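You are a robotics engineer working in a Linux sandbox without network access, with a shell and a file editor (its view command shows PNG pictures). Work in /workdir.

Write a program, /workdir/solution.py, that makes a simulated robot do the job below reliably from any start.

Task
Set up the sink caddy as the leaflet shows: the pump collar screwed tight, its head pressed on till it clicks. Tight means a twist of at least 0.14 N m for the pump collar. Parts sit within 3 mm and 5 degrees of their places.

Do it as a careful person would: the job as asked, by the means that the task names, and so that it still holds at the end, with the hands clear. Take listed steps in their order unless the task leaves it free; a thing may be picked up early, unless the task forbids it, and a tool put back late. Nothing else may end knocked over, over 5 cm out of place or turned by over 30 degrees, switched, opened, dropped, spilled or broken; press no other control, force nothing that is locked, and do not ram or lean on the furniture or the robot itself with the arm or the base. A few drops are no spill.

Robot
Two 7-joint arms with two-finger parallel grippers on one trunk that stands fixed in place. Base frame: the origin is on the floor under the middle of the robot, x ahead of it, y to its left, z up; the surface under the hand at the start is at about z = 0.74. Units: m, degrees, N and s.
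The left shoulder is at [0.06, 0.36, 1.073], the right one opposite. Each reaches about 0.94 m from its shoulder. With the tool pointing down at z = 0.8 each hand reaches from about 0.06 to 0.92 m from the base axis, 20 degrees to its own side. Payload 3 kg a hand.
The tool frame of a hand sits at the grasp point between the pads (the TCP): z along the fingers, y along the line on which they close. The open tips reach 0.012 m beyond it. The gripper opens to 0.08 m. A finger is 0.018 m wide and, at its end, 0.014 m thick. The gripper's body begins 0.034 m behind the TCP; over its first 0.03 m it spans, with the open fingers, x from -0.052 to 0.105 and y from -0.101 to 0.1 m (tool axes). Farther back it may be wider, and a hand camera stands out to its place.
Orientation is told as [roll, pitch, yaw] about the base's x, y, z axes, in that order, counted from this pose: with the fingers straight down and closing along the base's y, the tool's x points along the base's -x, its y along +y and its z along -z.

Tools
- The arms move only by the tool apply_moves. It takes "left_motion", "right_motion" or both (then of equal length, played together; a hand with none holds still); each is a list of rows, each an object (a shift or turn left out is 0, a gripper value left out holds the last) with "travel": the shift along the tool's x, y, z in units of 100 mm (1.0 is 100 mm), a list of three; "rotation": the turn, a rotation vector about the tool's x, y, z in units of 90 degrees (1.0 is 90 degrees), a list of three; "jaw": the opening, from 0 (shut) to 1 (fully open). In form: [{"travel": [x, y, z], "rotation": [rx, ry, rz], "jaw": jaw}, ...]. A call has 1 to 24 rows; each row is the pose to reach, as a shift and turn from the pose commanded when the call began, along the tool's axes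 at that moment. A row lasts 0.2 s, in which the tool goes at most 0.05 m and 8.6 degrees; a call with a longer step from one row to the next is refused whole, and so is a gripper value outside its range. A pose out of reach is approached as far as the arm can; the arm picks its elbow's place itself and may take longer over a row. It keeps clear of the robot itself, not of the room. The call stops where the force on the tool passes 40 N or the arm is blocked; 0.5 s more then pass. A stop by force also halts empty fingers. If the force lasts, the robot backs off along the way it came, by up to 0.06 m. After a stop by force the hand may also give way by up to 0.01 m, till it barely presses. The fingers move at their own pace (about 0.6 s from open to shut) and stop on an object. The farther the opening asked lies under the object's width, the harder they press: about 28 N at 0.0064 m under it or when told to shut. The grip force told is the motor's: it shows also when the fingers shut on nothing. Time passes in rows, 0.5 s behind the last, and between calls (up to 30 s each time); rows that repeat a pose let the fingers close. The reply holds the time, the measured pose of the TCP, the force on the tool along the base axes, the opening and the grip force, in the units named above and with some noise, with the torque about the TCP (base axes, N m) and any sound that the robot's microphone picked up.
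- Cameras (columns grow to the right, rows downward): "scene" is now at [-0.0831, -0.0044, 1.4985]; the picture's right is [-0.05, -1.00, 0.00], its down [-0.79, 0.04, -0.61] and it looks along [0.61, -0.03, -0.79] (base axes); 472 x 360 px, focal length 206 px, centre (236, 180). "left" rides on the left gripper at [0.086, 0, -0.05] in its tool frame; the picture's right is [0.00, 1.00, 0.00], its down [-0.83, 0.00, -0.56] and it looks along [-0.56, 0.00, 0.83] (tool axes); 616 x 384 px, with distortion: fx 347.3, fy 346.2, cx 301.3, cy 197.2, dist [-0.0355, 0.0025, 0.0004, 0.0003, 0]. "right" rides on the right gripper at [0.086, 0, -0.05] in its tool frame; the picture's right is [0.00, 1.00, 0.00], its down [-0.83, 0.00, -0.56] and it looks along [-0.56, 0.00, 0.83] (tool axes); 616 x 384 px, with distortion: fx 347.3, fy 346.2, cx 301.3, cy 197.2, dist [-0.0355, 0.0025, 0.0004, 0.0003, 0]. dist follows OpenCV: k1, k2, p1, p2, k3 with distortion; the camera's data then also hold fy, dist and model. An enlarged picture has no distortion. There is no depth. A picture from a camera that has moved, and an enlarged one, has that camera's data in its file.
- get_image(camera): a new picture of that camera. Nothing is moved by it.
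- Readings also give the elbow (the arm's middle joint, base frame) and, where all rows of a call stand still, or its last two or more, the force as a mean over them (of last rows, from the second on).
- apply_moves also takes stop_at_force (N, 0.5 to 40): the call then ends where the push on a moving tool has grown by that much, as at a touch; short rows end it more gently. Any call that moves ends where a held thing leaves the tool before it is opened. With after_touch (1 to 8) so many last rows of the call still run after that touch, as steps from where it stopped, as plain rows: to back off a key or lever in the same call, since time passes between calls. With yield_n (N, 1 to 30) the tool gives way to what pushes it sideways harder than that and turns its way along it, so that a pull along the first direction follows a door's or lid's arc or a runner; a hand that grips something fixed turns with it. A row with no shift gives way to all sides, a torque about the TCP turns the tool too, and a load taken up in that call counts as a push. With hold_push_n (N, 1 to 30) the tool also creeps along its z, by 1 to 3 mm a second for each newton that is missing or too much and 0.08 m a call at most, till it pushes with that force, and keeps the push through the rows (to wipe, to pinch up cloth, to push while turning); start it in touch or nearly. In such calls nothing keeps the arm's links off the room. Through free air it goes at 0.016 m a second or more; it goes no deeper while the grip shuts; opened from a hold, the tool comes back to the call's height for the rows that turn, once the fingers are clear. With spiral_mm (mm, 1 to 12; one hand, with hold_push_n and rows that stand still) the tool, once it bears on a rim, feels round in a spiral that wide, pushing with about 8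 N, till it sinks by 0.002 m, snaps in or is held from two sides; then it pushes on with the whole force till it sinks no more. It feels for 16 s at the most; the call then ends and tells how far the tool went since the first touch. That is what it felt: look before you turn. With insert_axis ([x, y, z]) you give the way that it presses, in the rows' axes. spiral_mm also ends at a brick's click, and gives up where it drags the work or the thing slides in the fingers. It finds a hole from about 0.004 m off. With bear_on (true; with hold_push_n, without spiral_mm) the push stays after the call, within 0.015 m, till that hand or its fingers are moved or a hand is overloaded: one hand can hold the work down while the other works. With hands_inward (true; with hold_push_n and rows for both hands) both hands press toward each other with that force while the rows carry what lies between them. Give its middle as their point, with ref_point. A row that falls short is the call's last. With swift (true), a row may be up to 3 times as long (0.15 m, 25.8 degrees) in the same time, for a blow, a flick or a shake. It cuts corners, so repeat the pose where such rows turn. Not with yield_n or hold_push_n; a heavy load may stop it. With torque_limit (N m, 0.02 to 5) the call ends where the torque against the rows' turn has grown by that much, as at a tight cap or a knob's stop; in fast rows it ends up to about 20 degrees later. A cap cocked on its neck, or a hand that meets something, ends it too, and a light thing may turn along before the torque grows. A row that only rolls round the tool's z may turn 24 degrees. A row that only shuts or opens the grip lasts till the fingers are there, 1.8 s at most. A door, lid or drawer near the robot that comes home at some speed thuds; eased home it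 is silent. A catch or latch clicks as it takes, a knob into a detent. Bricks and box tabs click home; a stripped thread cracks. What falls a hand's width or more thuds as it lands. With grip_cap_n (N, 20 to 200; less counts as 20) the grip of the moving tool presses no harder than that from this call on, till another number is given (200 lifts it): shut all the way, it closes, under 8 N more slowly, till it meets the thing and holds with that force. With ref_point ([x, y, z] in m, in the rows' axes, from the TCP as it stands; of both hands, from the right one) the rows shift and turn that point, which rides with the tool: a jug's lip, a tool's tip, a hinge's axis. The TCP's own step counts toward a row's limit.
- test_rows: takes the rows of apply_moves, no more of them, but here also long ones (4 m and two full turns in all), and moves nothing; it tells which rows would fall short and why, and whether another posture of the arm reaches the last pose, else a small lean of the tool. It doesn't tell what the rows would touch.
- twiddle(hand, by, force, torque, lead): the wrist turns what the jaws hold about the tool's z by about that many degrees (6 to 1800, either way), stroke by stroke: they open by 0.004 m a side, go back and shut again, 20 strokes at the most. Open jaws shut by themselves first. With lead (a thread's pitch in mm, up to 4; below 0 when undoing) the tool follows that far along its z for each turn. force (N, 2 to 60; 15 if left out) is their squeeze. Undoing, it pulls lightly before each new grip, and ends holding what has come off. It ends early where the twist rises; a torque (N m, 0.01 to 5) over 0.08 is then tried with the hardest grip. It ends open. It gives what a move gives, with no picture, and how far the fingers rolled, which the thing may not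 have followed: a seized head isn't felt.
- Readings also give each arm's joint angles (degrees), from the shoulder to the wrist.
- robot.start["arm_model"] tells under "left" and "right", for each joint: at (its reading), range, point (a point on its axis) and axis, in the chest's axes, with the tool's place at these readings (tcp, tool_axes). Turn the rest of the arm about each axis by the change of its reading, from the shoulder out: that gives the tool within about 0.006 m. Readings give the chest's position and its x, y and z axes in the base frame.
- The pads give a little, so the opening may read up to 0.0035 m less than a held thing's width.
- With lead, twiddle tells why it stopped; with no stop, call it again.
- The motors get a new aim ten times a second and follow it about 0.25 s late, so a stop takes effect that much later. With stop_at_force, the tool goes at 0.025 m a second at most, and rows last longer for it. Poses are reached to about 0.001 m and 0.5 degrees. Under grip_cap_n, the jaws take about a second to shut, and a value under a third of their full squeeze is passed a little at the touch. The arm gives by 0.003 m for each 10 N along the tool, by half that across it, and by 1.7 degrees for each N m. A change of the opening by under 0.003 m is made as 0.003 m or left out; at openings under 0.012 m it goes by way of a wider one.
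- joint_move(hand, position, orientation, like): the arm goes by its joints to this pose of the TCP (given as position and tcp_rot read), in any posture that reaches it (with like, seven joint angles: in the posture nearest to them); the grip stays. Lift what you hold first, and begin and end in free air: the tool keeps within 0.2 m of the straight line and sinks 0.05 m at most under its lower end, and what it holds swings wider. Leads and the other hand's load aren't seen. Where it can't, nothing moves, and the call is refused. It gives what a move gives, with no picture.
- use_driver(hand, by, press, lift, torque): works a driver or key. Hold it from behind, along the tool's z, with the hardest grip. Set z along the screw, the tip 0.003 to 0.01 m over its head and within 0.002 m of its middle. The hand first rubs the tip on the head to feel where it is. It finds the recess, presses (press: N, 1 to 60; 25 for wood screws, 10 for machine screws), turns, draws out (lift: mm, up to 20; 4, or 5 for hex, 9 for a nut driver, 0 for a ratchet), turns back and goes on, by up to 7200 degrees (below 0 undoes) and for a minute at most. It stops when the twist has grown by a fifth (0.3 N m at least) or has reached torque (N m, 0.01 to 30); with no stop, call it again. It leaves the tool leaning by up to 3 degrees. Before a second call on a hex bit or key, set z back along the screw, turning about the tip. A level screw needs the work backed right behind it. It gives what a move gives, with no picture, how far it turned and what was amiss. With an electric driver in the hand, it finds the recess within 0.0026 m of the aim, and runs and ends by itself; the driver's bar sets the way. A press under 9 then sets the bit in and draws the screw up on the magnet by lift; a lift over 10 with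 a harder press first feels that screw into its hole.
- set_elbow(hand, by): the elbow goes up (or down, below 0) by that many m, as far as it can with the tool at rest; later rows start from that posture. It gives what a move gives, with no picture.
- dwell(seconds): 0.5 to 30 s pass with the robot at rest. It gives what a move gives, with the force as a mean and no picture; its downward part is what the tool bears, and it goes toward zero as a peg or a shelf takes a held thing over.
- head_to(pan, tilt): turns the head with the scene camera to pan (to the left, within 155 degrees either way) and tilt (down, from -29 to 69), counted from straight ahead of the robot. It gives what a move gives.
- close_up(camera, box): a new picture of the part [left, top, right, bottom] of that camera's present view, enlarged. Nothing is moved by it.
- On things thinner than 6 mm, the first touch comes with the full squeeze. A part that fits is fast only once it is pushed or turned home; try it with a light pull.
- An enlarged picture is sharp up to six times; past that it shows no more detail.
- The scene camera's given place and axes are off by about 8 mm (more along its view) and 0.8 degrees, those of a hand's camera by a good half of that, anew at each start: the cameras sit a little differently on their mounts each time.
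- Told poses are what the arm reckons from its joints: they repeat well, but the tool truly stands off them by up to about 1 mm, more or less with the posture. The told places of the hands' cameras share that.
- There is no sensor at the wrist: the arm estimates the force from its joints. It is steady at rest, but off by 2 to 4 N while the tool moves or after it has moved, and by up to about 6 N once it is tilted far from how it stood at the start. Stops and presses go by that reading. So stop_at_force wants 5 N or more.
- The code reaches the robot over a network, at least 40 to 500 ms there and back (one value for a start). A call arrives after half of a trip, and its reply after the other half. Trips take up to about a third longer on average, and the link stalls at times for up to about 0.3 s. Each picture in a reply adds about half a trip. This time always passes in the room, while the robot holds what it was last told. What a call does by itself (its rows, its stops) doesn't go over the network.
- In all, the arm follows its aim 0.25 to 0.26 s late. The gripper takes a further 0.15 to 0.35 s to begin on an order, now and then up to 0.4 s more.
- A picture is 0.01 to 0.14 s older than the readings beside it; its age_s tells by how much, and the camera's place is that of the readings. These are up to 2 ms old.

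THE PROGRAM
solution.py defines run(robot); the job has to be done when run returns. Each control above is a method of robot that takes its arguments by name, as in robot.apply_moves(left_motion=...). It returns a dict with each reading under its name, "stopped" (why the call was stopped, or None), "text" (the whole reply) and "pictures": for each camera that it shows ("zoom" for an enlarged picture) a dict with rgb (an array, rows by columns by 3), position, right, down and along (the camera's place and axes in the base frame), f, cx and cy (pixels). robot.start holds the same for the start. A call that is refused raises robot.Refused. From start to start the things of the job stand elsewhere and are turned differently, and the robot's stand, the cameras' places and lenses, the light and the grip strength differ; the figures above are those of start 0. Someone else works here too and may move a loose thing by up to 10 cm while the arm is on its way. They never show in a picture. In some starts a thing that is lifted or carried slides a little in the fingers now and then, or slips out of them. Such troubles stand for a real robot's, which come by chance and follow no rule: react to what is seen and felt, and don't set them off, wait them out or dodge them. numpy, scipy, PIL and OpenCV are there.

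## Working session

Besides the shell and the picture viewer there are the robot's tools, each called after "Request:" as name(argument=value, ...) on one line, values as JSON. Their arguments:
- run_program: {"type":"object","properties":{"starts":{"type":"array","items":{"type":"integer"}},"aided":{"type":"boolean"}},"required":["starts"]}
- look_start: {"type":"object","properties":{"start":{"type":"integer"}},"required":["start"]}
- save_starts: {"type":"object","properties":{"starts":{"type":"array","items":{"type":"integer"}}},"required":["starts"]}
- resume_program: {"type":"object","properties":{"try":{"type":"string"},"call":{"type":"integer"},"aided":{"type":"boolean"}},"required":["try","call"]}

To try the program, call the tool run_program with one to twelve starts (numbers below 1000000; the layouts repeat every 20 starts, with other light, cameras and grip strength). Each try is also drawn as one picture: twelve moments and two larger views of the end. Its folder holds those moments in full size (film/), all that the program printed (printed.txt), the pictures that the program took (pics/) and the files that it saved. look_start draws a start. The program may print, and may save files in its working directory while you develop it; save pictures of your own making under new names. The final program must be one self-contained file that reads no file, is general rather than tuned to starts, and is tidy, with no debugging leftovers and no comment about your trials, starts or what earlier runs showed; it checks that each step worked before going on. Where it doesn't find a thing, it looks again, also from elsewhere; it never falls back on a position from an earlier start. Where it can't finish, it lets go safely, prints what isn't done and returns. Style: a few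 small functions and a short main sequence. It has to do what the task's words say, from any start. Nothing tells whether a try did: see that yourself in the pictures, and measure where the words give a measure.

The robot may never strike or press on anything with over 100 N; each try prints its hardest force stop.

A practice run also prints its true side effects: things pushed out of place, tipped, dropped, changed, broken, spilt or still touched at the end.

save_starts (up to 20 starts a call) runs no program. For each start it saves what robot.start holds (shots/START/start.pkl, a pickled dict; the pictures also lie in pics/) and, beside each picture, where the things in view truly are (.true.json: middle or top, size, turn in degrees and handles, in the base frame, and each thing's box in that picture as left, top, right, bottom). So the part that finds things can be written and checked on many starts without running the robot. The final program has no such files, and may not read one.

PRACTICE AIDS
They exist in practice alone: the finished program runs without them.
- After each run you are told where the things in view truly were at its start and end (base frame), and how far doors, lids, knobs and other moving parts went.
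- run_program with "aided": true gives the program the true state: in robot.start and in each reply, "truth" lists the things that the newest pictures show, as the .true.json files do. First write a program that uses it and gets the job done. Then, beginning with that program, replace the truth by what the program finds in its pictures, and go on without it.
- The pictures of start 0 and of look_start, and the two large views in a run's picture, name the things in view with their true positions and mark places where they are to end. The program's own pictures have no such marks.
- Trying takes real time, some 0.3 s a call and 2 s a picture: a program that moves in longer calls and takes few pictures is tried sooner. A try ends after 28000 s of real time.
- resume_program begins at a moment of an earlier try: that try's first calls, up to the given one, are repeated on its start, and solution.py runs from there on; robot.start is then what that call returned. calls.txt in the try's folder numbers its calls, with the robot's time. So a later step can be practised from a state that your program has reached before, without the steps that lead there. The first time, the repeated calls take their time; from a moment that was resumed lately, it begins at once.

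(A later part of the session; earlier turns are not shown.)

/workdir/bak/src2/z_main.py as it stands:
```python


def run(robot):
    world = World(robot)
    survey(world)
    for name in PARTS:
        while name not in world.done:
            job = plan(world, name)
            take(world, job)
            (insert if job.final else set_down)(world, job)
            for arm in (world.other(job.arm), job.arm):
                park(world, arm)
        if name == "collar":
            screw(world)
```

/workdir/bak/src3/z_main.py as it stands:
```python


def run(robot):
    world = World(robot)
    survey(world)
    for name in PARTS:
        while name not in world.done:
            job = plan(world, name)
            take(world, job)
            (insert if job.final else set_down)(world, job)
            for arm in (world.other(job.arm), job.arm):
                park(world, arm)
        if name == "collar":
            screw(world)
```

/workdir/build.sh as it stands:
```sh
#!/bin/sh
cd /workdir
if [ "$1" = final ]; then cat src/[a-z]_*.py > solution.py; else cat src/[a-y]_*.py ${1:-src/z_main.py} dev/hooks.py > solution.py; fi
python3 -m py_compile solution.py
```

```bash
cd /workdir && cat src/e_finding.py src/f_planning.py
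```

```text
# ------------------------------------------------------------------ finding things

def grid_points(xs, ys, zs):
    return np.stack(np.meshgrid(np.arange(*xs), np.arange(*ys), zs, indexing="ij"), -1).astype(np.float32)


def colour_share(colour, points, pictures):
    """For each point, in how large a share of the pictures that show it it has this colour."""
    mean, tolerance = np.float32(COLOURS[colour]).reshape(2, 3)
    total, seen = 0, 0
    for picture in pictures:
        colours = picture.features("colours", 2, picture.pixels(points))
        misfit = (((colours[..., :3] - mean) / tolerance) ** 2).sum(-1)
        total, seen = total + colours[..., 3] / (1 + (misfit / 4) ** 2), seen + colours[..., 3]
    return total / (seen + 0.5)


def note_table_colour(picture):
    """Learn from a picture from above what the table looks like in this camera."""
    points = grid_points((0.42, 0.8, 0.01), (-0.6, 0.5, 0.01), [TABLE_Z]).reshape(-1, 3)
    colours = sample(picture.colours(1), picture.pixels(points[~picture.hidden(points)])[None])[0] + picture.mount.table_colour
    colours = colours[np.abs(colours[:, :2] - (0.19, 0.36)).max(1) < 0.12]
    picture.mount.table_colour = np.median(colours[colours[:, 2] > np.median(colours[:, 2]) - 0.1], 0) - np.float32(0.04 * Z)


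def table_edge(pictures, outward, span, along, by_colour):
    """Where, within the span, the table ends in this direction at a straight edge."""
    offsets, slopes, steps = np.arange(*span, 0.002), np.linspace(-0.09, 0.09, 19), np.arange(*along, 0.01)
    way, places = X + Y - np.abs(outward), offsets[:, None, None] + slopes[:, None] * (steps - steps.mean())
    points, total = places[..., None] * np.abs(outward) + steps[:, None] * way + TABLE_Z * Z, 0
    for picture in pictures:
        pixels = picture.pixels(points)
        edges, (u, v) = picture.features("edges", 2, pixels), np.moveaxis(unit(picture.pixels(points + 0.001 * way) - pixels), -1, 0)
        total = total + edges[..., 0] * (u * u - v * v) + edges[..., 1] * 2 * u * v
    if by_colour:
        inside, outside = [colour_share("table", points + step * outward, pictures) for step in (-0.02, 0.02)]
        total = total * (inside - outside + 0.1)
    return places[np.unravel_index(total.sum(-1).argmax(), places.shape[:2])]


def settler(world, name):
    """A function that sets poses of this thing down on the table, the board or the caddy."""
    points = SHAPES[name].surface(SHAPES[name].radius / 5)
    slabs = [(inv(world.poses[slab]).astype(np.float32), SHAPES[slab].pieces[0]["half"])
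             for slab in ("board", "caddy") if slab in world.poses and name not in FURNITURE]

    def settle(poses):
        placed = carry(poses.astype(np.float32), points)
        heights = placed[..., 2] - TABLE_Z
        for into, half in slabs:
            x, y = np.moveaxis(np.abs(placed @ into[:2, :3].T + into[:2, 3]), -1, 0)
            heights = heights - 2 * half[2] * ((x < half[0]) & (y < half[1]))
        poses[:, 2, 3] -= heights.min(1)
        return poses
    return settle


def seeds_for(world, name, pictures, count=30000):
    """Resting poses of the thing, strewn where the pictures have its colour."""
    shape, (colour, rests) = SHAPES[name], SOUGHT[name]
    step = max(0.005, shape.radius / 15)
    spots = grid_points((world.front, 1.1, step), (-0.8, world.wall, step), TABLE_Z + np.array([0.018, 0.03, 0.045, 0.065, 0.09]))
    spots = spots[remoteness(name, spots[:, :, 0]) < 0.25]
    weights = colour_share(colour, spots, pictures) * (world.distance(spots, UNSEEN + (name,), 0.004) > 0.003)
    weights = (weights.max(1) + 0.02).astype(float) ** 5 * np.exp(-20 * remoteness(name, spots[:, 0]))
    spots = spots[RANDOM.choice(len(spots), count, p=weights / weights.sum()), 0] + RANDOM.uniform(-0.5, 0.5, (count, 3)) * step
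    skin = shape.skin()
    marks = RANDOM.choice(skin[np.isclose(skin[:, 3:9], COLOURS[colour]).all(1), :3], count)
    return pose(spots, np.outer(RANDOM.uniform(0, 360, count), Z)) @ pose(turn=rests)[RANDOM.integers(len(rests), size=count)] @ pose(-marks)


def remoteness(name, points):
    """How far points lie outside the arms' working area or, for the leaflet, the ground behind it."""
    return np.maximum(norm(points[..., :2] - ((0.85, 0) if name == "leaflet" else (0.55, 0.1)), axis=-1) - 0.38, 0)


def refine(world, name, T, pictures):
    """Fit a thing that is at rest; a part that nearly stands upright is tried as standing."""
    shape, others = SHAPES[name], world.solids(name)
    if name in FURNITURE:
        return fit(shape, T, pictures, others, 0.008, LEVEL, free=())
    T, score = fit(shape, T, pictures, others, 0.004, (0.004, 0.004, 0.002, 6, 6, 6))
    if lean(T) < 8:
        level = frame(carry(T, shape.middle)[0], Z, T[:3, 1]) @ pose(-shape.middle)
        level = level if name == "rail" else settler(world, name)(level[None])[0]
        if gap(T, level)[0] < 0.005:
            level, level_score = fit(shape, level, pictures, others, 0.002, LEVEL)
            if level_score > score - 0.04:
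                return level, level_score
    return T, score


def is_same(name, A, B):
    """Whether the thing takes up the same space at both poses."""
    return np.abs(SHAPES[name].distance(carry(inv(B) @ A, SHAPES[name].skin()[:300, :3]))).max() < 0.002 + 0.03 * SHAPES[name].radius


def find(world, name, pictures, guesses=()):
    """The likeliest pose of the thing, among the guesses and all others, and how well its outline fits the pictures."""
    shape, settle, large = SHAPES[name], settler(world, name), name in FURNITURE
    core = shape.skin()[:30, :3]
    for picture in pictures:
        picture.cover(world.solids(name))

    def doubt(poses):
        points = carry(poses, core)
        overlap = np.maximum(-world.distance(points, UNSEEN + (name,), 0.001) - 0.002, 0).mean(1)
        overhang, tipped = np.maximum(world.front - points[..., 0].mean(1), 0), lean(poses) * (name in ("cup", "grid", "head"))
        return 200 * (overlap + overhang) + tipped / 1500 + 1.5 * remoteness(name, points.mean(1))

    found = search(shape, in_batches(1000, settle, seeds_for(world, name, pictures)), pictures, settle, doubt,
                   blur=max(0.004, shape.radius / 15), tilt=not large)
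    poses, scores = map(np.array, zip(*[refine(world, name, T, pictures) for T in [*found, *guesses]]))
    best = (0.7 * scores + likeness(shape, poses, pictures, 0.003 if large else 0.001) - doubt(poses)).argmax()
    for picture in pictures:
        picture.cover(())
    return poses[best], scores[best]


# ------------------------------------------------------------------ where the parts go and how they can be held

ROUND, SQUARE, OBLONG, PLAIN = [turned(Z, np.arange(0, 360, step)) for step in (15, 90, 180, 360)]

# In the leaflet's order: what each part sits on, its place there, how deep it is put in and how much deeper it goes
# when it is fastened (all in mm), and its symmetries.
Part = namedtuple("Part", "host place depth draw turns")
PARTS = {"bottle": Part("caddy", (-80, -11, 14), 20, 0, SQUARE),
         "collar": Part("bottle", (0, 0, 87.3), 77, 5.7, ROUND),
         "head": Part("collar", (0, 0, 30), 4, 6.5, PLAIN),
         "grid": Part("caddy", (0, -11, 14), 20, 0, OBLONG),
         "scourer": Part("caddy", (0, -11, 19), 37, 0, np.array([np.eye(4), pose((0, 0, 0.09), (180, 0, 0))])),
         "cup": Part("caddy", (80, -11, 14), 20, 0, ROUND),
         "brush": Part("caddy", (80, -11, 19), 33, 0, ROUND),
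         "rail": Part("caddy", (0, 50, 14), 20, 0, OBLONG)}

# The ways to hold each part: middle (mm), closing direction, width (mm) and reluctance.
HOLDS = {
    "bottle": [((0, 0, 70), Y, 50, 0), ((0, 0, 55), Y, 50, 0.2)] + [((0, 0, 99), way, 24, 2) for way in circle(24)[:6]],
    "collar": [((0, 0, 9), Y, 33, 0), ((0, 13.5, 8.75), Z, 17.5, 4), ((0, 0, 29), Y, 13.6, 3)] + [((0, 0, z), Y, 6.2, 3) for z in (-30, -45, -60)],
    "head": [(z * Z + 7 * abs(way[1]) * aside, way, 25, 2 * abs(way[1]) + (z - 14) / 4)
             for way, aside, _ in ROUND[np.arange(-4, 5), :3, :3].swapaxes(1, 2) for z in (14, 18)]
    + [((0, -28, 17), X, 7.6, 4), ((0, -15, 16), Y, 54.7, 3)],
    "grid": [((0, 42.5, 34), Y, 3, 0), ((0, 42.5, 34), X, 38, 0.5), ((0, 0, 3), X, 38, 1)],
    "scourer": [((0, 0, 72), Y, 68, 0), ((0, 0, 72), X, 30, 0), ((0, 18, 72), X, 30, 0.3), ((0, -18, 72), X, 30, 0.3)],
    "cup": [((0, 0, 34), Y, 54, 0), ((0, 25.4, 34), Y, 3, 1), ((0, 0, 20), Y, 54, 0.5)],
    "brush": [((0, 0, 62), Y, 30, 0), ((0, 0, 35), Y, 42, 0.5)],
    "rail": [((x, 0, 136), Y, 8, abs(x) / 30) for x in (0, -25, 25)] + [((90, 0, 104), X, 8, 4)],
}
SPARE = 0.013       # how much wider than a part the fingers open
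HOVER = 0.07        # how far back from a grasp the hand stops to look
TIGHT, AMPLE = 0.0025, 0.012        # the least room that the hand needs, and all that it needs


def place_of(world, name, fastened=False):
    """Where the part is to be put, or to end once it is fastened."""
    part = PARTS[name]
    place = (part.place + Z * part.draw * (not fastened)) / 1000
    return frame(carry(world.poses[part.host], place)[0], Z, world.poses["caddy"][:3, 1])


def nearest(name, T, goal):
    """The pose, of all that the part's symmetries make equal to the goal, that is least turned from T."""
    if PARTS[name].turns is ROUND:
        return frame(goal[:3, 3], goal[:3, 2], T[:3, 1])
    goals = every(goal, PARTS[name].turns)
    return goals[gap(T, goals)[1].argmin()]


def is_home(world, name, T, leeway=1.0, fastened=False):
    """Whether the part at T is well within 3 mm and 5 degrees of its place, or on its way there if yet to be fastened."""
    goal, middle = nearest(name, T, place_of(world, name, True)), pose(SHAPES[name].middle)
    shift, play = (T @ middle - goal @ middle)[:3, 3], 0 if fastened else PARTS[name].draw / 1000
    shift[2] -= np.clip(shift[2], 0, play)
    return norm(shift) < leeway * 0.002 and gap(T, goal)[1] < leeway * (6 if play else 3.2)


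Grasps = namedtuple("Grasps", "tools widths costs")     # tool poses on a part, and the width and reluctance of each


def valid(name, grasps):
    """Those of the grasps at which only the pads meet the part."""
    distance = SHAPES[name].distance
    for back, spare, need in ((0, 0.004, 0.001), (0, SPARE, 0.0018), (0.015, SPARE, 0.0018), (0.03, SPARE, 0.0018)):
        keep = hand_room(distance, grasps.tools @ pose(-back * Z), grasps.widths + spare) > need
        grasps = Grasps(*[column[keep] for column in grasps])
    return grasps


def joined(*sets):
    return Grasps(*map(np.concatenate, zip(*sets)))


def grasps_of(name):
    memo, backs = SHAPES[name].memo, (0, 0.004, 0.008) if name in ("head", "collar") else (0,)
    if "grasps" not in memo:
        found = [(tool, width / 1000, reluctance + 60 * back) for middle, closing, width, reluctance in HOLDS[name] for back in backs
                 for tool in every(frame(np.array(middle) / 1000, -Y if closing is Z else -Z, closing),
                                   turned(Y, np.arange(0, 360, 15)), OBLONG, pose(-back * Z))]
        memo["grasps"] = valid(name, Grasps(*map(np.array, zip(*found))))
    return memo["grasps"]


def way_out(world, name, T):
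    """The shift, upward if possible, by which the part comes free of what is around it."""
    ways = unit(np.r_[[Z], Z + 0.4 * circle(8), Z + circle(8)])
    points = carry(T, SHAPES[name].surface(0.004)) + ways[:, None, None] * np.linspace(0.015, 0.075, 7)[:, None, None]
    room = world.distance(points, (name,), 0.006).min((1, 2))
    return 0.075 * (Z if name == "rail" else ways[(room + 0.02 * ways[:, 2]).argmax()])


def tools_on(name, T, grasps):
    """The tool poses of the grasps, for each of the part's symmetries."""
    if PARTS[name].turns is ROUND and lean(T) > 3:
        T = frame(T[:3, 3], T[:3, 2], np.cross(Z, T[:3, 2]))
    return every(T, PARTS[name].turns, grasps.tools).reshape(-1, len(grasps.tools), 4, 4)


def clearance(world, tools, widths, shift, skip, least=TIGHT):
    """The room that the open hand has on its way to the tool poses and away from them by the shift."""
    room, widths = np.where(lean(tools) > 85, AMPLE, -1), np.broadcast_to(widths, tools.shape[:-2])
    for back, share in ((0, 0), (0.012, 0), (0.03, 0), (0.05, 0), (HOVER, 0), (0, 0.25), (0, 0.5), (0, 0.75), (0, 1)):
        left = room >= least
        here = hand_room(lambda points: world.distance(points, skip, AMPLE),
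                         pose(share * shift + 0.001 * Z) @ tools[left] @ pose(-back * Z), widths[left] + SPARE)
        room[left] = np.minimum(room[left], here if back or share else np.where(here < TIGHT, here, AMPLE))
    return room


def odd_grasps(world, name):
    """Grasps a little off those that come nearest to fitting into a tight spot."""
    T, grasps = world.poses[name], grasps_of(name)
    tools = tools_on(name, T, grasps)
    room = clearance(world, tools, grasps.widths, way_out(world, name, T), (name,), -0.012)
    turn, k = np.unravel_index(np.repeat(np.argsort(-room, axis=None)[:40], 60), room.shape)
    shifts = RANDOM.uniform(-1, 1, (len(k), 6)) * (0.005, 0, 0.003, 8, 8, 8)
    odd = valid(name, Grasps(grasps.tools[k] @ pose(shifts[:, :3], shifts[:, 3:]), grasps.widths[k], grasps.costs[k] + 3))
    room = clearance(world, tools_on(name, T, odd)[np.unique(turn)], odd.widths, way_out(world, name, T), (name,)).max(0)
    return Grasps(*[column[np.argsort(-room)[:60]] for column in odd])


class Holds:
    """For each arm and grasp of a part at T: the cost, the tool's pose and the posture, coming or going by the shift."""

    def __init__(self, world, name, T, shift, grasps, skip=()):
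        self.T, self.shift, tools = T, shift, tools_on(name, T, grasps)
        room = clearance(world, tools, grasps.widths, shift, skip + (name,))
        cost = grasps.costs / 2 + ((180 - lean(tools)) / 60) ** 2 + ((AMPLE - room) / 0.007) ** 2
        free = room >= TIGHT
        costs, joints = np.full((2,) + cost.shape, np.inf), np.zeros((2,) + cost.shape + (7,))
        for side, arm in enumerate(world.arms if free.any() else ()):
            joints[side][free], effort = world.postures(arm, tools[free])
            for ends in (tools[free] @ pose(-HOVER * Z), pose(shift) @ tools[free]):
                there, reached = arm.solve(ends, joints[side][free])
                reached &= (np.abs(there - joints[side][free]).max(1) < 45) & (world.room_for_arm(arm, there) > 0.012)
                effort[~reached] = np.inf
            costs[side][free] = cost[free] + effort
        turn, (side, grasp) = costs.argmin(1), np.indices((2, len(grasps.tools)))
        self.costs, self.tools, self.joints = costs.min(1), tools[turn, grasp], joints[side, turn, grasp]


Hold = namedtuple("Hold", "T shift tool joints")
Job = namedtuple("Job", "name arm width take put final")     # one transfer; final if it ends at the part's place


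def free_spots(world, name, avoid):
    """Roomy places on the table, best first and well apart."""
    spots = grid_points((world.front + 0.1, 0.75, 0.02), (-0.55, world.wall - 0.14, 0.02), [TABLE_Z + 0.01]).reshape(-1, 3)
    low = world.distance(spots, (name,), 0.1, floor=False)
    high = np.min([world.distance(spots + z * Z, (name, "board", "caddy"), 0.16, floor=False) for z in (0.03, 0.1)], 0)
    worth = high + np.minimum(low, 0.08) + 0.1 * (1 - norm(spots[:, :2] - (0.45, -0.1), axis=1))
    worth[low < SHAPES[name].radius + 0.01] = 0
    for place in avoid:
        worth[norm(spots[:, :2] - place[:2], axis=1) < 0.2] = 0
    while worth.max() > 0:
        spot = spots[worth.argmax()]
        worth[norm(spots - spot, axis=1) < 0.15] = 0
        yield spot


def resting_poses(world, name, T, avoid):
    """Poses in which the part, which is now at T, could be set down for a while."""
    rests = [rest for rest in dict.fromkeys(SOUGHT[name][1]) if rest not in UPENDED]
    for spot in list(free_spots(world, name, avoid))[:3]:
        for rest in rests if lean(T) > 45 else rests[:1]:
            yaws = PLAIN if PARTS[name].turns is ROUND and rest in STANDING else SQUARE
            yield from settler(world, name)(every(pose(spot), yaws, pose(turn=rest), pose(-SHAPES[name].middle)))


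def first_holds(world, name):
    """The grasps to choose from, and their holds of the part as it is now: in a hand, or at rest."""
    grasps = grasps_of(name)
    for side, arm in enumerate(world.arms):
        if arm.load:
            grasps = joined(grasps, Grasps([inv(arm.load.T)], [arm.load.width], [0]))
            holds = Holds(world, name, arm.pose @ arm.load.T, 0 * Z, grasps)
            holds.costs[:], holds.costs[side, -1] = np.inf, 0
            return grasps, holds
    T = world.poses[name]
    holds = Holds(world, name, T, way_out(world, name, T), grasps)
    if holds.costs.min() > 5:
        grasps = joined(grasps, odd_grasps(world, name))
        holds = Holds(world, name, T, holds.shift, grasps)
    return grasps, holds


def cheapest_chain(holds, final, direct):
    """The cost of the cheapest chain of transfers from the first holds to the second, or to any, and its first stop."""
    costs = np.array([[(a.costs + b.costs).min() for b in holds] for a in holds])
    costs = np.where((np.arange(len(holds)) == 1) & final, costs, 1.5 + costs / 2)
    costs[0, 1] += 0 if direct else 100
    totals, before = dijkstra(costs, indices=0, return_predecessors=True)
    end = stop = 1 if final else 1 + totals[1:].argmin()
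    while before[stop] > 0:
        stop = before[stop]
    return totals[end], stop


def plan(world, name, direct=True, away_from=()):
    """The next transfer that brings the part nearer to its place or, if places are given, away from them."""
    grasps, first = first_holds(world, name)
    if np.isinf(first.costs.min()):
        if away_from:
            raise Trouble(f"no way to take the {name}")
        return plan(world, blocker_of(world, name), away_from=[first.T[:3, 3]])
    holds, final, cost = [first], not away_from, np.inf
    places = [(place_of(world, name), PARTS[name].depth / 1000)] * final
    for T, depth in places + [(T, 0) for T in resting_poses(world, name, first.T, away_from)]:
        holds.append(Holds(world, name, T, (depth + 0.015) * Z, grasps))
        cost, stop = cheapest_chain(holds, final, direct)
        if cost < 4.5 + first.costs.min() * (not depth):
            break
    if np.isinf(cost):
        raise Trouble(f"no way to bring the {name} to its place")
    k = np.unravel_index((first.costs + holds[stop].costs).argmin(), first.costs.shape)
    take, put = [Hold(h.T, h.shift, h.tools[k], h.joints[k]) for h in (first, holds[stop])]
    return Job(name, world.arms[k[0]], grasps.widths[k[1]], take, put, final and stop == 1)


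def blocker_of(world, name):
    """The loose part that is most in the way of taking this one."""
    T, loose = world.poses[name], [other for other in PARTS if other not in world.placed + [name, "rail"]]
    loose.sort(key=lambda other: gap(T, world.poses[other])[0])
    for count in range(1, len(loose) + 1):
        if np.isfinite(Holds(world, name, T, 0.075 * Z, grasps_of(name), tuple(loose[:count])).costs.min()):
            return loose[count - 1]
    raise Trouble(f"no way to take the {name}")
```

```bash
cd /workdir && cat src/g_looking.py src/z_main.py
```

```text
# ------------------------------------------------------------------ looking

LIKELY, CERTAIN = 0.42, 0.6     # shares of a thing's outline that lie on edges; below the second, other poses are tried


def hand_solids(arm):
    return [(PALM, arm.pose)] + [(FINGER, T) for T in every(arm.pose, OBLONG, pose(Y * arm.width / 2))]


def points_of(name, T, count=200):
    return carry(T, SHAPES[name].skin()[:count, :3]).reshape(-1, 3)


def look(world, arm, *clusters):
    """A picture from the hand's camera, and close-ups of those clusters of points that are small in it."""
    world.link.call("dwell", seconds=0.5)
    data = world.link.call("get_image", camera=arm.side)["pictures"][arm.side]
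    wide = Picture(data, arm.pose, arm.mount, Slack(DRIFT), hand_solids(arm)[1:] + hand_solids(world.other(arm)))
    pictures = [wide]
    for points in clusters:
        pixels = wide.pixels(points[wide.shows(points)])
        half = max(np.ptp(pixels, axis=0) / wide.size * 0.6 + 0.04) * wide.size if 3 * len(pixels) > len(points) else wide.size
        if half[0] < 0.4 * wide.size[0]:
            middle = np.clip((pixels.min(0) + pixels.max(0)) / 2, half, wide.size - half)
            data = world.link.call("close_up", camera=arm.side, box=np.r_[middle - half, middle + half].round().astype(int).tolist())
            pictures.append(Picture(data["pictures"]["zoom"], wide.tool, arm.mount, wide.drift, wide.screens))
    return pictures


def aim(world, arm, eyes, point, costs=0.0, rolls=(0, 180)):
    """Bring the hand's camera to the best of these places, looking at the point."""
    eyes = np.reshape(eyes, (-1, 3))
    down = np.where(np.abs(unit(point - eyes)[:, 2:]) > 0.9, -X, -Z)
    goals = every(frame(eyes, point - eyes, down), turned(Z, np.array(rolls)), inv(arm.mount.T))
    world.go(arm, goals, np.repeat(np.broadcast_to(costs, len(eyes)), len(rolls)))


def view(world, arm, eye, point, rolls=(0, 180)):
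    """A picture of the point from about this place or, if need be, from a little higher and nearer to the robot."""
    eyes = eye + RANDOM.uniform(-0.015, 0.015, 3) * (X + Y) + np.outer((0, 0.04, 0.08), Z - X)
    aim(world, arm, eyes, np.array(point), (0, 1, 2), rolls)
    return look(world, arm)[0]


def watch(world, arm, points, screens, across=(), slant=45):
    """Aim at the points from where most of them are seen, at about this slant and across the lines of sight given."""
    middle = (points.min(0) + points.max(0)) / 2
    ways = np.concatenate([np.cos(up) * circle(16) + np.sin(up) * Z for up in np.radians([20, 35, 50, 70])])
    eyes = middle + ways * (0.24 + norm(np.ptp(points, axis=0)) / 4)
    costs = np.abs(np.degrees(np.arcsin(ways[:, 2])) - slant) / 60 + RANDOM.uniform(0, 0.3, len(ways))
    costs += [4 * hidden(points, eye, screens + hand_solids(world.other(arm))).mean() for eye in eyes]
    for eye in across:
        costs += 1.5 * (ways @ unit(eye - middle)) ** 4
    aim(world, arm, np.r_[eyes, eyes + 0.12 * ways], middle, np.r_[costs, costs + 0.5])


def eye_of(arm):
    return (arm.pose @ arm.mount.T)[:3, 3]


def side_views(world, arm, name, points, clusters, count, seen_from=(), slant=25):
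    """Pictures of these points of a part from so many sides, as far as the arm can get there."""
    pictures, eyes = [], list(seen_from)
    for _ in range(count):
        with suppress(NoWay):
            watch(world, arm, points, world.solids(name), eyes, slant)
            pictures += look(world, arm, *clusters)
            eyes.append(eye_of(arm))
    return pictures


def park(world, *arms):
    """Take those of the arms that hold nothing out of the way."""
    for arm in arms:
        goal = pose((0.3, 0.38, 1.18) if arm.side == "left" else (0.3, -0.5, 1.15)) @ DOWN
        if not arm.load and gap(arm.pose, goal)[0] > 0.01:
            world.go(arm, goal, margin=0)


def looker(world, y):
    """The arm on this side of the table, or the other one if its hand is full; the one not chosen makes room."""
    arm = min(world.arms, key=lambda arm: (bool(arm.load), (arm.side == "left") != (y > 0)))
    park(world, world.other(arm))
    return arm


def seat_camera(picture):
    """Learn roughly how the camera sits on the hand from where the open finger tips appear."""
    note_table_colour(picture)
    span = (-0.015, 0.015, 0.0015)
    shifts = grid_points(span, span, np.arange(*span)).reshape(-1, 3)
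    picture.mount.add(np.r_[-shifts[likeness(TIPS, pose(shifts), [picture.from_hand()], 0.001).argmax()], 0, 0, 0])
    fit(TIPS, np.eye(4), [picture.from_hand()], (), 0.002, FIXED, [picture.mount])


def calibrate(world, overviews):
    """Find the caddy, and learn from views of it and of the finger tips exactly how the cameras sit."""
    caddy, score = find(world, "caddy", overviews)
    if score < 0.15:
        raise Trouble("the caddy was not found")
    top, pictures = caddy[:3, 3] + 0.017 * Z, []
    for side in (-1, 1):
        arm = looker(world, side)
        for offset, rolls in (((-0.15, 0.08 * side, 0.28), (180,)), ((0, 0.17 * side, 0.3), (-90 * side,)), ((0, 0, 0.36), (0, 30, -30))):
            with suppress(NoWay):
                pictures.append(view(world, arm, top + offset, top, rolls))
    guess = Guess(SHAPES["caddy"], caddy, pictures, LEVEL)
    adjust([guess], (), 0.01, [Slack(FIXED)])
    for reach in (0.008, 0.003):
        adjust([guess, Guess(TIPS, np.eye(4), [picture.from_hand() for picture in pictures])], (), reach,
               [arm.mount for arm in world.arms] + [picture.drift for picture in pictures])
    if guess.score < 0.35 or len(pictures) < 5:
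        raise Trouble("the caddy could not be measured")
    world.note("caddy", guess.T)
    world.unsure.discard("caddy")
    return pictures


def first_look(world):
    """Set up the cameras and find the caddy, the table's near edge and the wall beside it."""
    pictures = [view(world, arm, (0.55, y, 1.22), (0.58, y, TABLE_Z), (180,)) for arm, y in zip(world.arms[::-1], (-0.22, 0.25))]
    for picture in pictures:
        seat_camera(picture)
    pictures += calibrate(world, pictures)
    world.front = table_edge(pictures, -X, (0.15, 0.55), (-0.5, 0.5), True).min() - 0.005
    world.wall = table_edge(pictures, Y, (0.47, 0.8), (0.4, 0.9), False).min() + 0.005
    return pictures


def overview(world):
    """Pictures of the table from above, and one of the leaflet from the front."""
    views = [((world.front + x, world.wall - y, 1.16), (world.front + 0.2, world.wall - y, TABLE_Z))
             for x, y in ((0.27, 0.26), (0.08, 0.28), (0.08, 0.5), (0.27, 0.48), (0.27, 0.73), (0.08, 0.7))]
    pictures = []
    for eye, point in views + [((0.45, -0.1, 1.22), (0.88, -0.05, 0.83))]:
        with suppress(NoWay):
            pictures.append(view(world, looker(world, eye[1] - world.wall + 0.6), eye, point))
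    return pictures


def make_sure(world, name, pictures=()):
    """Measure a thing from close by; in doubt, search those pictures and the given ones for it."""
    for _ in range(3):
        T = world.poses[name]
        points = points_of(name, T)
        close = side_views(world, looker(world, T[1, 3] + 0.05), name, points, [points], 2, slant=60)
        if close:
            pictures = [*pictures, *close]
            T, score = refine(world, name, T, close)
            world.note(name, T if score > CERTAIN else find(world, name, close if score > LIKELY else pictures, [T])[0])
            if score > LIKELY and is_same(name, T, world.poses[name]):
                return world.unsure.discard(name)
    raise Trouble(f"the {name} was not found")


def take_stock(world):
    """Look over the table, and find whatever is not yet known or no longer where it was."""
    park(world, *world.arms)
    world.poses.update(dict.fromkeys(UNSEEN, np.eye(4)))
    pictures = (first_look(world) if "caddy" not in world.poses else []) + overview(world)
    if len(pictures) < 4:
        raise Trouble("the table could not be looked over")
    for name, T in world.poses.items():
        if name in SOUGHT and name not in world.placed:
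            fitted, score = refine(world, name, T, pictures)
            if score < 0.3 or not is_same(name, T, fitted):
                world.unsure.add(name)
    sought = [name for name in SOUGHT if name in world.unsure]
    before = {name: [world.poses.pop(name)] for name in sought if name in PARTS and name in world.poses}
    for name in sought:
        T, score = find(world, name, pictures, likely_poses(world, name) + before.get(name, []))
        if name in FURNITURE and score < 0.25:
            raise Trouble(f"the {name} was not found")
        world.note(name, T)
    world.unsure -= {"board", "leaflet"}
    for name in sorted(world.unsure, key=lambda name: world.poses[name][1, 3]):
        make_sure(world, name, pictures)
    for name in UNSEEN:
        del world.poses[name]
    park(world, *world.arms)


def likely_poses(world, name):
    """Where a part may be without resting on anything flat: at its place or, for the rail, in its stand."""
    at_place = [place_of(world, name)] if name in PARTS and PARTS[name].host in ["caddy"] + world.placed else []
    return at_place + ([world.poses["board"] @ RAIL_STAND] if name == "rail" else [])


# ------------------------------------------------------------------ the job

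def unfinished(world):
    return [name for name in PARTS if name not in world.placed or name in FASTENINGS and name not in world.fastened]


def advance(world, name, setbacks):
    """Make the next move toward having this part in its place, and fast."""
    if name in world.placed:
        FASTENINGS[name](world)
        world.fastened.append(name)
    else:
        job = plan(world, name, direct=setbacks % 3 < 2 or name == "rail")
        world.unsure.add(job.name)
        if not job.arm.load:
            take(world, job)
        (insert if job.final else set_down)(world, job)
        world.unsure.discard(job.name)
    park(world, *sorted(world.arms, key=lambda arm: -arm.pose[2, 3]))


def back_off(world):
    """Take the hands, with what they hold, clear of everything."""
    for arm in world.arms:
        for _ in range(5):
            with suppress(Trouble):
                if world.room_for(arm, arm.joints)[0] < 0.02:
                    arm.move(pose(0.02 * (Z if arm.load else -arm.aim[:3, 2])) @ arm.aim, 0.06)


def get_bearings(world):
    """Learn where things are; while a hand is full, only the caddy is looked for."""
    if any(arm.load for arm in world.arms):
        make_sure(world, "caddy")
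        park(world, *world.arms)
    else:
        take_stock(world)


def run(robot):
    world, setbacks, informed = World(robot), Counter(), False
    for _ in range(40):
        name = unfinished(world)[0]
        try:
            if not informed:
                get_bearings(world)
                informed = True
            advance(world, name, setbacks[name])
        except Trouble as trouble:
            print(trouble)
            setbacks[name], informed = setbacks[name] + 1, False
            back_off(world)
        if not unfinished(world) or setbacks[name] > 3:
            break
    print("not done:", unfinished(world))
```

```bash
cd /workdir && cat src/h_actions.py; ./build.sh
```

```text
# ------------------------------------------------------------------ taking and putting

def go_above(world, arm, joints, tool):
    if not world.follow(arm, arm.solve(tool, joints)[0][0], tool):
        raise NoWay(f"no way for the {arm.side} arm")


def spot(world, arm, name):
    """Measure the part from the hand that hovers over it."""
    pictures = look(world, arm, points_of(name, world.poses[name]))
    T, score = fit(SHAPES[name], world.poses[name], pictures[-1:], world.solids(name), 0.003, (0.003, 0.003, 0.0005, 2, 2, 4), free=())
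    if score < 0.3 or score < 0.5 and name not in world.placed and not is_same(name, T, find(world, name, pictures, [T])[0]):
        raise Trouble(f"the {name} is not where it was")
    return T


def reach_in(arm, tool, name):
    """Go along the fingers to the tool pose, gently at the end."""
    if arm.move(tool @ pose(-0.05 * Z), 0.08) or arm.move(tool, stop_at_force=8):
        arm.move(tool @ pose(-HOVER * Z), 0.08)
        raise Trouble(f"the hand met something on its way to the {name}")


def draw_back(arm, width):
    """Open the fingers from a part this wide and take them clear of it."""
    arm.grip(width + SPARE)
    arm.move(arm.aim @ pose(-HOVER * Z), 0.08)


def take(world, job):
    """Look at the part from close by, grip it and lift it."""
    arm, name, hold = job.arm, job.name, job.take
    arm.grip(job.width + SPARE)
    go_above(world, arm, hold.joints, hold.tool @ pose(-HOVER * Z))
    world.poses[name] = spot(world, arm, name)
    reach_in(arm, world.poses[name] @ inv(hold.T) @ hold.tool, name)
    arm.grip(0)
    if not (0.002 if name == "scourer" else max(job.width - 0.005, 0.001)) < arm.width < job.width + 0.005:
        draw_back(arm, max(job.width, arm.width))
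        raise Trouble(f"the fingers did not get the {name}")
    arm.load = Load(name, inv(arm.pose) @ world.poses.pop(name), job.width)
    if arm.move(pose(hold.shift) @ arm.aim, 0.08):
        raise Trouble(f"the {name} did not come along")
    weigh_up(world, arm, look(world, arm, held_points(arm)))


def held_points(arm):
    return points_of(arm.load.name, arm.pose @ arm.load.T)


def held_shape(arm):
    """The model of what the hand holds; the scourer is as thin as the fingers squeeze it."""
    name, held, width = arm.load
    return sponge(*np.where(np.abs(held[1, :2]) > 0.7, round(arm.width / width - 0.01, 2), 1)) if name == "scourer" else SHAPES[name]


def slid(arm, pictures):
    """The likeliest poses of what the hand holds, if it has slid or turned between the pads."""
    x, z, angle = grid_points((-0.024, 0.025, 0.002), (-0.012, 0.04, 0.002), np.arange(-48, 49, 3)).reshape(-1, 3).T
    shape, poses = held_shape(arm), arm.pose @ pose(np.outer(x, X) + np.outer(z, Z), np.outer(angle, Y)) @ arm.load.T
    poses = poses[np.argsort(-in_batches(4000, lambda some: likeness(shape, some, pictures, 0.002, 48), poses))[:300]]
    poses = poses[np.argsort(-likeness(shape, poses, pictures, 0.001))]
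    return poses[distinct(shape, poses, 2)]


def weigh_up(world, arm, pictures, hosts=()):
    """Measure, in the same pictures, how the part sits in the hand and where the things stand that are to take it."""
    def fitted(T):
        guesses = [Guess(SHAPES[host], world.poses[host], pictures, (0.0015, 0.0015, 0.001) + (0.1 if host == "caddy" else 1,) * 2 + (0.5,))
                   for host in hosts]
        return adjust(guesses + [Guess(held_shape(arm), T, pictures, (0.004, 0.0005, 0.004, 2, 8, 2), arm.pose)], world.solids(*hosts), 0.004)

    for picture in pictures:
        picture.drift.spread = np.array(FIXED) if picture.mount is arm.mount else 1.5 * np.array(DRIFT)
    *bases, part = fitted(arm.pose @ arm.load.T)
    for T in slid(arm, pictures) if part.score < CERTAIN else ():
        other = fitted(T)
        if other[-1].score > max(part.score + 0.07, LIKELY):
            *bases, part = other
    if part.score > 0.3:
        arm.load = arm.load._replace(T=inv(arm.pose) @ part.T)
    for host, base in zip(hosts, bases):
        if base.score < 0.35:
            raise Trouble(f"the {host} is not where it was")
        world.note(host, base.T)


def tool_for(arm, goal):
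    """The tool pose that brings what the hand holds to the goal with the least turning."""
    return nearest(arm.load.name, arm.pose @ arm.load.T, goal) @ inv(arm.load.T)


def lower(arm, tool):
    """Go down to the tool pose and a little past it, till something bears; tells how far above it the hand stopped."""
    top = arm.aim[2, 3] - tool[2, 3]
    for height, speed in ((max(top - 0.007, 0.006), 0.008), (0.006, 0.02), (-0.004, 0.008)):
        if height < arm.aim[2, 3] - tool[2, 3] - 0.001 and arm.move(pose(height * Z) @ tool, speed, stop_at_force=6):
            break
    return arm.pose[2, 3] - tool[2, 3]


def let_go(world, arm):
    (name, held, width), arm.load = arm.load, None
    world.poses[name] = arm.pose @ held
    draw_back(arm, width)


def set_down(world, job):
    """Put the part on the table, from where it can be taken in another way."""
    arm, name = job.arm, job.name
    go_above(world, arm, job.put.joints, pose(0.045 * Z) @ job.put.tool)
    weigh_up(world, arm, look(world, arm, held_points(arm)))
    tool = tool_for(arm, job.put.T)
    if not has_room(world, arm, tool):
        tool = pose(Z * (TABLE_Z - held_points(arm)[:, 2].min())) @ arm.aim
    lower(arm, tool)
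    let_go(world, arm)
    world.poses[name] = settler(world, name)(world.poses[name][None])[0]
    make_sure(world, name)


def has_room(world, arm, tool):
    """Whether the arm can bring its hand to this pose near the present one, and open it there."""
    joints, reached = arm.solve(tool, arm.joints)
    return reached[0] and world.room_for_arm(arm, joints)[0] > 0.005 and clearance(world, tool[None], arm.load.width, 0 * Z, (), 0)[0] > 0


def hosts_of(name):
    return list(dict.fromkeys(["caddy", PARTS[name].host]))


def line_up(world, arm, height, views):
    """Measure from so many sides, bring the part to this height over its place and tell the tool's pose at the place."""
    name = arm.load.name
    skin = SHAPES[name].skin()[:, :3]
    foot = skin[skin[:, 2] < SHAPES[name].low[2] + 0.012][:60]
    ends = [carry(pose(np.outer((height - 0.008, height), Z)) @ place_of(world, name), end).reshape(-1, 3)
            for end in ([foot[foot[:, 0] < 0], foot[foot[:, 0] > 0]] if name == "rail" else [foot])]
    whole = held_points(arm)
    clusters = ends if name == "rail" else [np.vstack([whole, *ends])]
    pictures = look(world, arm, *clusters)
    pictures += side_views(world, world.other(arm), name, np.vstack([whole[:25], *ends]), clusters, views, [eye_of(arm)])
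    weigh_up(world, arm, pictures, hosts_of(name))
    tool = tool_for(arm, place_of(world, name))
    if not has_room(world, arm, tool):
        raise Trouble(f"the {name} sits badly in the hand")
    goal = pose(height * Z) @ tool
    if gap(arm.pose, goal)[0] > 0.005 and arm.move(goal, stop_at_force=10):
        raise Trouble(f"the {name} met something over its place")
    if not arm.swing(arm.solve(goal, arm.joints)[0][0], goal):
        arm.move(goal, stop_at_force=10)
    return tool


def seat(world, arm, tool):
    """Lower the part into its place, feeling for it if it fits snugly; tells whether it is seen to be in."""
    name, down = arm.load.name, list(-arm.pose[2, :3])
    if lower(arm, tool) > 0.003 and name in ("bottle", "head", "grid", "cup"):
        arm.rows([{}] * 2, hold_push_n=10, spiral_mm=3, insert_axis=down)
    elif name == "head":
        arm.rows([{}] * 6, hold_push_n=12, insert_axis=down)
    weigh_up(world, arm, [picture for camera in world.arms for picture in look(world, camera, held_points(arm))], hosts_of(name))
    return is_home(world, name, arm.pose @ arm.load.T, 1.5)


def check(world, arm, name, leeway=1.0, fastened=False):
    """Measure the part that the hand has just left against what it sits on; tells whether it is at its place."""
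    points, hosts = points_of(name, world.poses[name]), hosts_of(name)
    pictures = look(world, arm, points) + side_views(world, world.other(arm), name, points, [points], 2, [eye_of(arm)])
    fits = [adjust([Guess(SHAPES[name], T, pictures, (0.003,) * 3 + (4,) * 3)] + [Guess(SHAPES[host], world.poses[host], pictures) for host in hosts],
                   world.solids(name, *hosts), 0.004)[0] for T in (world.poses[name], place_of(world, name, fastened))]
    part = max(fits, key=lambda guess: guess.score)
    world.poses[name] = part.T
    return part.score > 0.35 and is_home(world, name, part.T, leeway, fastened)


def insert(world, job):
    """Put the part into its place and let go of it."""
    arm, name, height = job.arm, job.name, PARTS[job.name].depth / 1000 + 0.004
    world.link.heard = ""
    go_above(world, arm, job.put.joints, pose((height + 0.04) * Z) @ job.put.tool)
    line_up(world, arm, height, 1)
    for _ in range(4):
        tool = line_up(world, arm, height, 2)
        if seat(world, arm, tool):
            break
        arm.move(pose((tool[2, 3] + height - arm.aim[2, 3]) * Z) @ arm.aim, 0.03)
    else:
        raise Trouble(f"the {name} would not go in")
    let_go(world, arm)
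    if not check(world, arm, name, 2.5 if name in FASTENINGS else 1):
        raise Trouble(f"the {name} does not sit right")
    world.placed.append(name)


# ------------------------------------------------------------------ fastening the pump

def hover_over(world, name, height, opening, turns=ROUND[::2]):
    """Bring a hand over the part, fingers down; tells the arm and its tool pose at this height on the part's axis."""
    park(world, *world.arms)
    tools = every(frame(carry(world.poses[name], height * Z)[0], -Z, world.poses[name][:3, 0]), turns)
    arm = min(world.arms, key=lambda arm: world.postures(arm, tools)[1].min())
    arm.grip(opening)
    tool = tools[world.go(arm, tools @ pose(-HOVER * Z), margin=0.015)]
    tool[:3, 3] = carry(spot(world, arm, name), height * Z)[0]
    return arm, tool


def screw(world):
    """Turn the collar down on the bottle till the twist is well over the one asked for."""
    arm, tool = hover_over(world, "collar", 0.011, 0.033 + SPARE)
    reach_in(arm, tool, "collar")
    tight = any("rose to the torque" in str(arm.call("twiddle", hand=arm.side, by=720, force=20, torque=0.2, lead=3)) for _ in range(3))
    world.poses["collar"] = pose((arm.pose[2, 3] - tool[2, 3]) * Z) @ world.poses["collar"]
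    draw_back(arm, 0.033)
    if not (check(world, arm, "collar", 1.3, fastened=True) and tight):
        raise Trouble("the collar is not tight")


def aim_spout(world):
    """Turn the head on its stem if the spout does not point to the front."""
    for _ in range(3):
        angle = turn_of(place_of(world, "head") @ inv(world.poses["head"]))[2]
        if abs(angle) > 2.2:
            arm, tool = hover_over(world, "head", 0.014, 0.025 + SPARE, OBLONG)
            reach_in(arm, tool, "head")
            arm.grip(0)
            arm.move(tool @ turned(Z, -angle))
            draw_back(arm, 0.025)
            world.poses["head"] = world.poses["head"] @ turned(Z, angle)
            check(world, arm, "head")


def press(world):
    """Push the head down with the shut fingers, harder each time, till it clicks."""
    aim_spout(world)
    arm, tool = hover_over(world, "head", 0.034, 0)
    reach_in(arm, pose(0.004 * Z) @ tool, "head")
    for force, speed in ((28, 0.006), (39, 0.008), (39, 0.02)):
        if "snap" not in world.link.heard:
            arm.move(pose(-0.024 * Z) @ tool, speed, stop_at_force=force)
            arm.move(pose(0.004 * Z) @ tool, 0.03)
    arm.move(tool @ pose(-HOVER * Z), 0.08)
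    if not (check(world, arm, "head", 1.3, fastened=True) and "snap" in world.link.heard):
        raise Trouble("the head is not pressed on")


FASTENINGS = {"collar": screw, "head": press}
```

Request:
run_program(starts=[2,3,6,8,11,12])

```text
start 2: the program ran to its end; ended at 1501 s after 820 calls; force stops 0; side effects: none; picture: runs/018_start2/film.png
truly, at the start (base frame, m): sink caddy middle [0.579, -0.226, 0.757], turned -100.0 degrees; cloth rail middle [0.655, 0.23, 0.822], turned 0.0 degrees; drip grid middle [0.498, 0.317, 0.773], turned -107.0 degrees; pink scourer middle [0.555, 0.245, 0.797], turned -90.0 degrees; brush cup middle [0.567, 0.098, 0.771], turned 34.0 degrees; palm brush middle [0.714, -0.1, 0.778], turned 101.0 degrees; amber bottle middle [0.45, 0.026, 0.789], turned 55.0 degrees; pump collar middle [0.753, 0.229, 0.756], turned -130.0 degrees; pump head middle [0.455, 0.149, 0.751], turned -92.0 degrees; caddy parts board middle [0.585, 0.15, 0.789], turned -90.0 degrees; caddy leaflet middle [0.89, -0.079, 0.873], turned -88.0 degrees
truly, at the end (base frame, m): sink caddy middle [0.579, -0.226, 0.757], turned -100.0 degrees; cloth rail middle [0.63, -0.236, 0.824], turned -10.0 degrees; drip grid middle [0.567, -0.224, 0.775], turned 79.0 degrees; pink scourer middle [0.569, -0.223, 0.804], turned -101.0 degrees; brush cup middle [0.554, -0.302, 0.773], turned -46.0 degrees; palm brush middle [0.554, -0.302, 0.797], turned 50.0 degrees; amber bottle middle [0.583, -0.146, 0.803], turned 80.0 degrees; pump collar middle [0.583, -0.146, 0.826], turned 53.0 degrees; pump head middle [0.568, -0.143, 0.882], turned -100.0 degrees
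the scourer does not sit right
not done: []

start 3: the program ran to its end; ended at 1487 s after 735 calls; force stops 3, the hardest at 265 N; side effects: none; picture: runs/018_start3/film.png
truly, at the start (base frame, m): sink caddy middle [0.616, -0.156, 0.757], turned -90.0 degrees; cloth rail middle [0.655, 0.28, 0.822], turned 0.0 degrees; drip grid middle [0.723, 0.224, 0.761], turned -53.0 degrees; pink scourer middle [0.555, 0.295, 0.797], turned -90.0 degrees; brush cup middle [0.48, -0.046, 0.759], turned 19.0 degrees; palm brush middle [0.432, 0.368, 0.761], turned 84.0 degrees; amber bottle middle [0.576, 0.128, 0.801], turned 95.0 degrees; pump collar middle [0.643, 0.142, 0.767], turned 143.0 degrees; pump head middle [0.474, 0.107, 0.751], turned 63.0 degrees; caddy parts board middle [0.585, 0.2, 0.789], turned -90.0 degrees
truly, at the end (base frame, m): sink caddy middle [0.617, -0.157, 0.757], turned -89.0 degrees; cloth rail middle [0.655, 0.28, 0.822], turned 0.0 degrees; drip grid middle [0.608, -0.156, 0.782], turned -89.0 degrees; pink scourer middle [0.618, -0.154, 0.81], turned -89.0 degrees; brush cup middle [0.48, -0.046, 0.759], turned 19.0 degrees; palm brush middle [0.432, 0.368, 0.761], turned 84.0 degrees; amber bottle middle [0.605, -0.077, 0.803], turned 0.0 degrees; pump collar middle [0.605, -0.077, 0.826], turned -45.0 degrees; pump head middle [0.59, -0.077, 0.881], turned -90.0 degrees; caddy leaflet middle [0.891, -0.032, 0.873], turned -90.0 degrees; caddy parts board middle [0.585, 0.2, 0.789], turned -90.0 degrees
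the scourer did not come along
the scourer does not sit right
the scourer was not found
the scourer was not found
not done: ['scourer', 'cup', 'brush', 'rail']

start 6: the program ran to its end; ended at 1299 s after 740 calls; force stops 2, the hardest at 40 N; side effects: none; picture: runs/018_start6/film.png
truly, at the start (base frame, m): sink caddy middle [0.559, -0.135, 0.757], turned -108.0 degrees; cloth rail middle [0.605, 0.33, 0.822], turned 0.0 degrees; drip grid middle [0.516, 0.512, 0.761], turned 111.0 degrees; pink scourer middle [0.505, 0.345, 0.797], turned -90.0 degrees; brush cup middle [0.402, 0.202, 0.759], turned -156.0 degrees; palm brush middle [0.564, 0.44, 0.79], turned -93.0 degrees; amber bottle middle [0.618, 0.084, 0.801], turned 45.0 degrees; pump collar middle [0.528, 0.058, 0.767], turned -87.0 degrees; pump head middle [0.627, 0.171, 0.763], turned 91.0 degrees; caddy parts board middle [0.535, 0.25, 0.789], turned -90.0 degrees; caddy leaflet middle [0.863, 0.019, 0.873], turned -92.0 degrees
truly, at the end (base frame, m): sink caddy middle [0.559, -0.135, 0.757], turned -108.0 degrees; cloth rail middle [0.606, -0.15, 0.824], turned -18.0 degrees; drip grid middle [0.548, -0.132, 0.775], turned -108.0 degrees; pink scourer middle [0.549, -0.131, 0.804], turned -107.0 degrees; brush cup middle [0.523, -0.208, 0.773], turned -144.0 degrees; palm brush middle [0.523, -0.208, 0.797], turned 135.0 degrees; amber bottle middle [0.573, -0.055, 0.803], turned 73.0 degrees; pump collar middle [0.573, -0.055, 0.826], turned 48.0 degrees; pump head middle [0.559, -0.051, 0.882], turned -109.0 degrees
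not done: []

start 8: the program ran to its end; ended at 971 s after 513 calls; force stops 0; side effects: sc grid on the floor; picture: runs/018_start8/film.png
truly, at the start (base frame, m): sink caddy middle [0.52, -0.232, 0.757], turned -81.0 degrees; cloth rail middle [0.555, 0.23, 0.822], turned 0.0 degrees; drip grid middle [0.364, 0.359, 0.768], turned -106.0 degrees; pink scourer middle [0.455, 0.245, 0.797], turned -90.0 degrees; brush cup middle [0.473, 0.379, 0.759], turned -82.0 degrees; palm brush middle [0.613, 0.277, 0.778], turned -107.0 degrees; amber bottle middle [0.512, 0.038, 0.801], turned -126.0 degrees; pump collar middle [0.631, 0.061, 0.755], turned -36.0 degrees; pump head middle [0.621, -0.063, 0.751], turned 72.0 degrees; caddy parts board middle [0.485, 0.15, 0.789], turned -90.0 degrees; caddy leaflet middle [0.795, -0.094, 0.873], turned -87.0 degrees
truly, at the end (base frame, m): sink caddy middle [0.52, -0.232, 0.757], turned -81.0 degrees; cloth rail middle [0.555, 0.23, 0.822], turned 0.0 degrees; drip grid middle [0.442, 0.071, 0.021], turned 0.0 degrees; pink scourer middle [0.455, 0.245, 0.797], turned -90.0 degrees; brush cup middle [0.473, 0.379, 0.759], turned -82.0 degrees; palm brush middle [0.613, 0.277, 0.778], turned -107.0 degrees; amber bottle middle [0.497, -0.155, 0.803], turned -171.0 degrees; pump collar middle [0.497, -0.155, 0.826], turned -124.0 degrees; pump head middle [0.482, -0.158, 0.882], turned -82.0 degrees; filter base middle [0.993, 0.334, 0.772], turned -88.0 degrees
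the grid slipped out of the fingers
the grid was not found
the grid was not found
the grid was not found
not done: ['grid', 'scourer', 'cup', 'brush', 'rail']

start 11: the program ran to its end; ended at 1556 s after 815 calls; force stops 0; side effects: none; picture: runs/018_start11/film.png
truly, at the start (base frame, m): sink caddy middle [0.564, -0.227, 0.757], turned -95.0 degrees; cloth rail middle [0.605, 0.23, 0.822], turned 0.0 degrees; drip grid middle [0.528, 0.325, 0.773], turned -131.0 degrees; pink scourer middle [0.505, 0.245, 0.797], turned -90.0 degrees; brush cup middle [0.413, 0.209, 0.759], turned -74.0 degrees; palm brush middle [0.664, 0.274, 0.778], turned -38.0 degrees; amber bottle middle [0.406, 0.082, 0.789], turned -8.0 degrees; pump collar middle [0.405, 0.282, 0.754], turned -109.0 degrees; pump head middle [0.441, -0.091, 0.751], turned 140.0 degrees; caddy parts board middle [0.535, 0.15, 0.789], turned -90.0 degrees; caddy leaflet middle [0.84, -0.103, 0.873], turned -99.0 degrees
truly, at the end (base frame, m): sink caddy middle [0.564, -0.227, 0.757], turned -95.0 degrees; cloth rail middle [0.614, -0.231, 0.824], turned -5.0 degrees; drip grid middle [0.553, -0.227, 0.775], turned 85.0 degrees; pink scourer middle [0.553, -0.226, 0.804], turned -97.0 degrees; brush cup middle [0.547, -0.306, 0.773], turned -51.0 degrees; palm brush middle [0.546, -0.304, 0.797], turned 131.0 degrees; amber bottle middle [0.56, -0.145, 0.803], turned -5.0 degrees; pump collar middle [0.56, -0.145, 0.826], turned 115.0 degrees; pump head middle [0.546, -0.144, 0.882], turned -94.0 degrees
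not done: []

start 12: the program ran to its end; ended at 1778 s after 813 calls; force stops 1, the hardest at 40 N; side effects: none; picture: runs/018_start12/film.png
truly, at the start (base frame, m): sink caddy middle [0.582, -0.224, 0.757], turned -95.0 degrees; cloth rail middle [0.655, 0.23, 0.822], turned 0.0 degrees; drip grid middle [0.529, 0.088, 0.773], turned 178.0 degrees; pink scourer middle [0.555, 0.245, 0.797], turned -90.0 degrees; brush cup middle [0.451, 0.067, 0.759], turned 118.0 degrees; palm brush middle [0.544, 0.393, 0.778], turned 89.0 degrees; amber bottle middle [0.725, 0.243, 0.789], turned 18.0 degrees; pump collar middle [0.515, 0.29, 0.767], turned -105.0 degrees; pump head middle [0.69, 0.077, 0.751], turned -124.0 degrees; caddy parts board middle [0.585, 0.15, 0.789], turned -90.0 degrees; caddy leaflet middle [0.892, -0.08, 0.873], turned -85.0 degrees
truly, at the end (base frame, m): sink caddy middle [0.582, -0.224, 0.757], turned -95.0 degrees; cloth rail middle [0.632, -0.228, 0.824], turned -5.0 degrees; drip grid middle [0.572, -0.223, 0.775], turned -95.0 degrees; pink scourer middle [0.571, -0.222, 0.804], turned -96.0 degrees; brush cup middle [0.564, -0.303, 0.773], turned 150.0 degrees; palm brush middle [0.565, -0.302, 0.797], turned -163.0 degrees; amber bottle middle [0.578, -0.143, 0.803], turned 174.0 degrees; pump collar middle [0.578, -0.143, 0.826], turned 1.0 degrees; pump head middle [0.563, -0.142, 0.882], turned -95.0 degrees
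the brush is not where it was
not done: []
```

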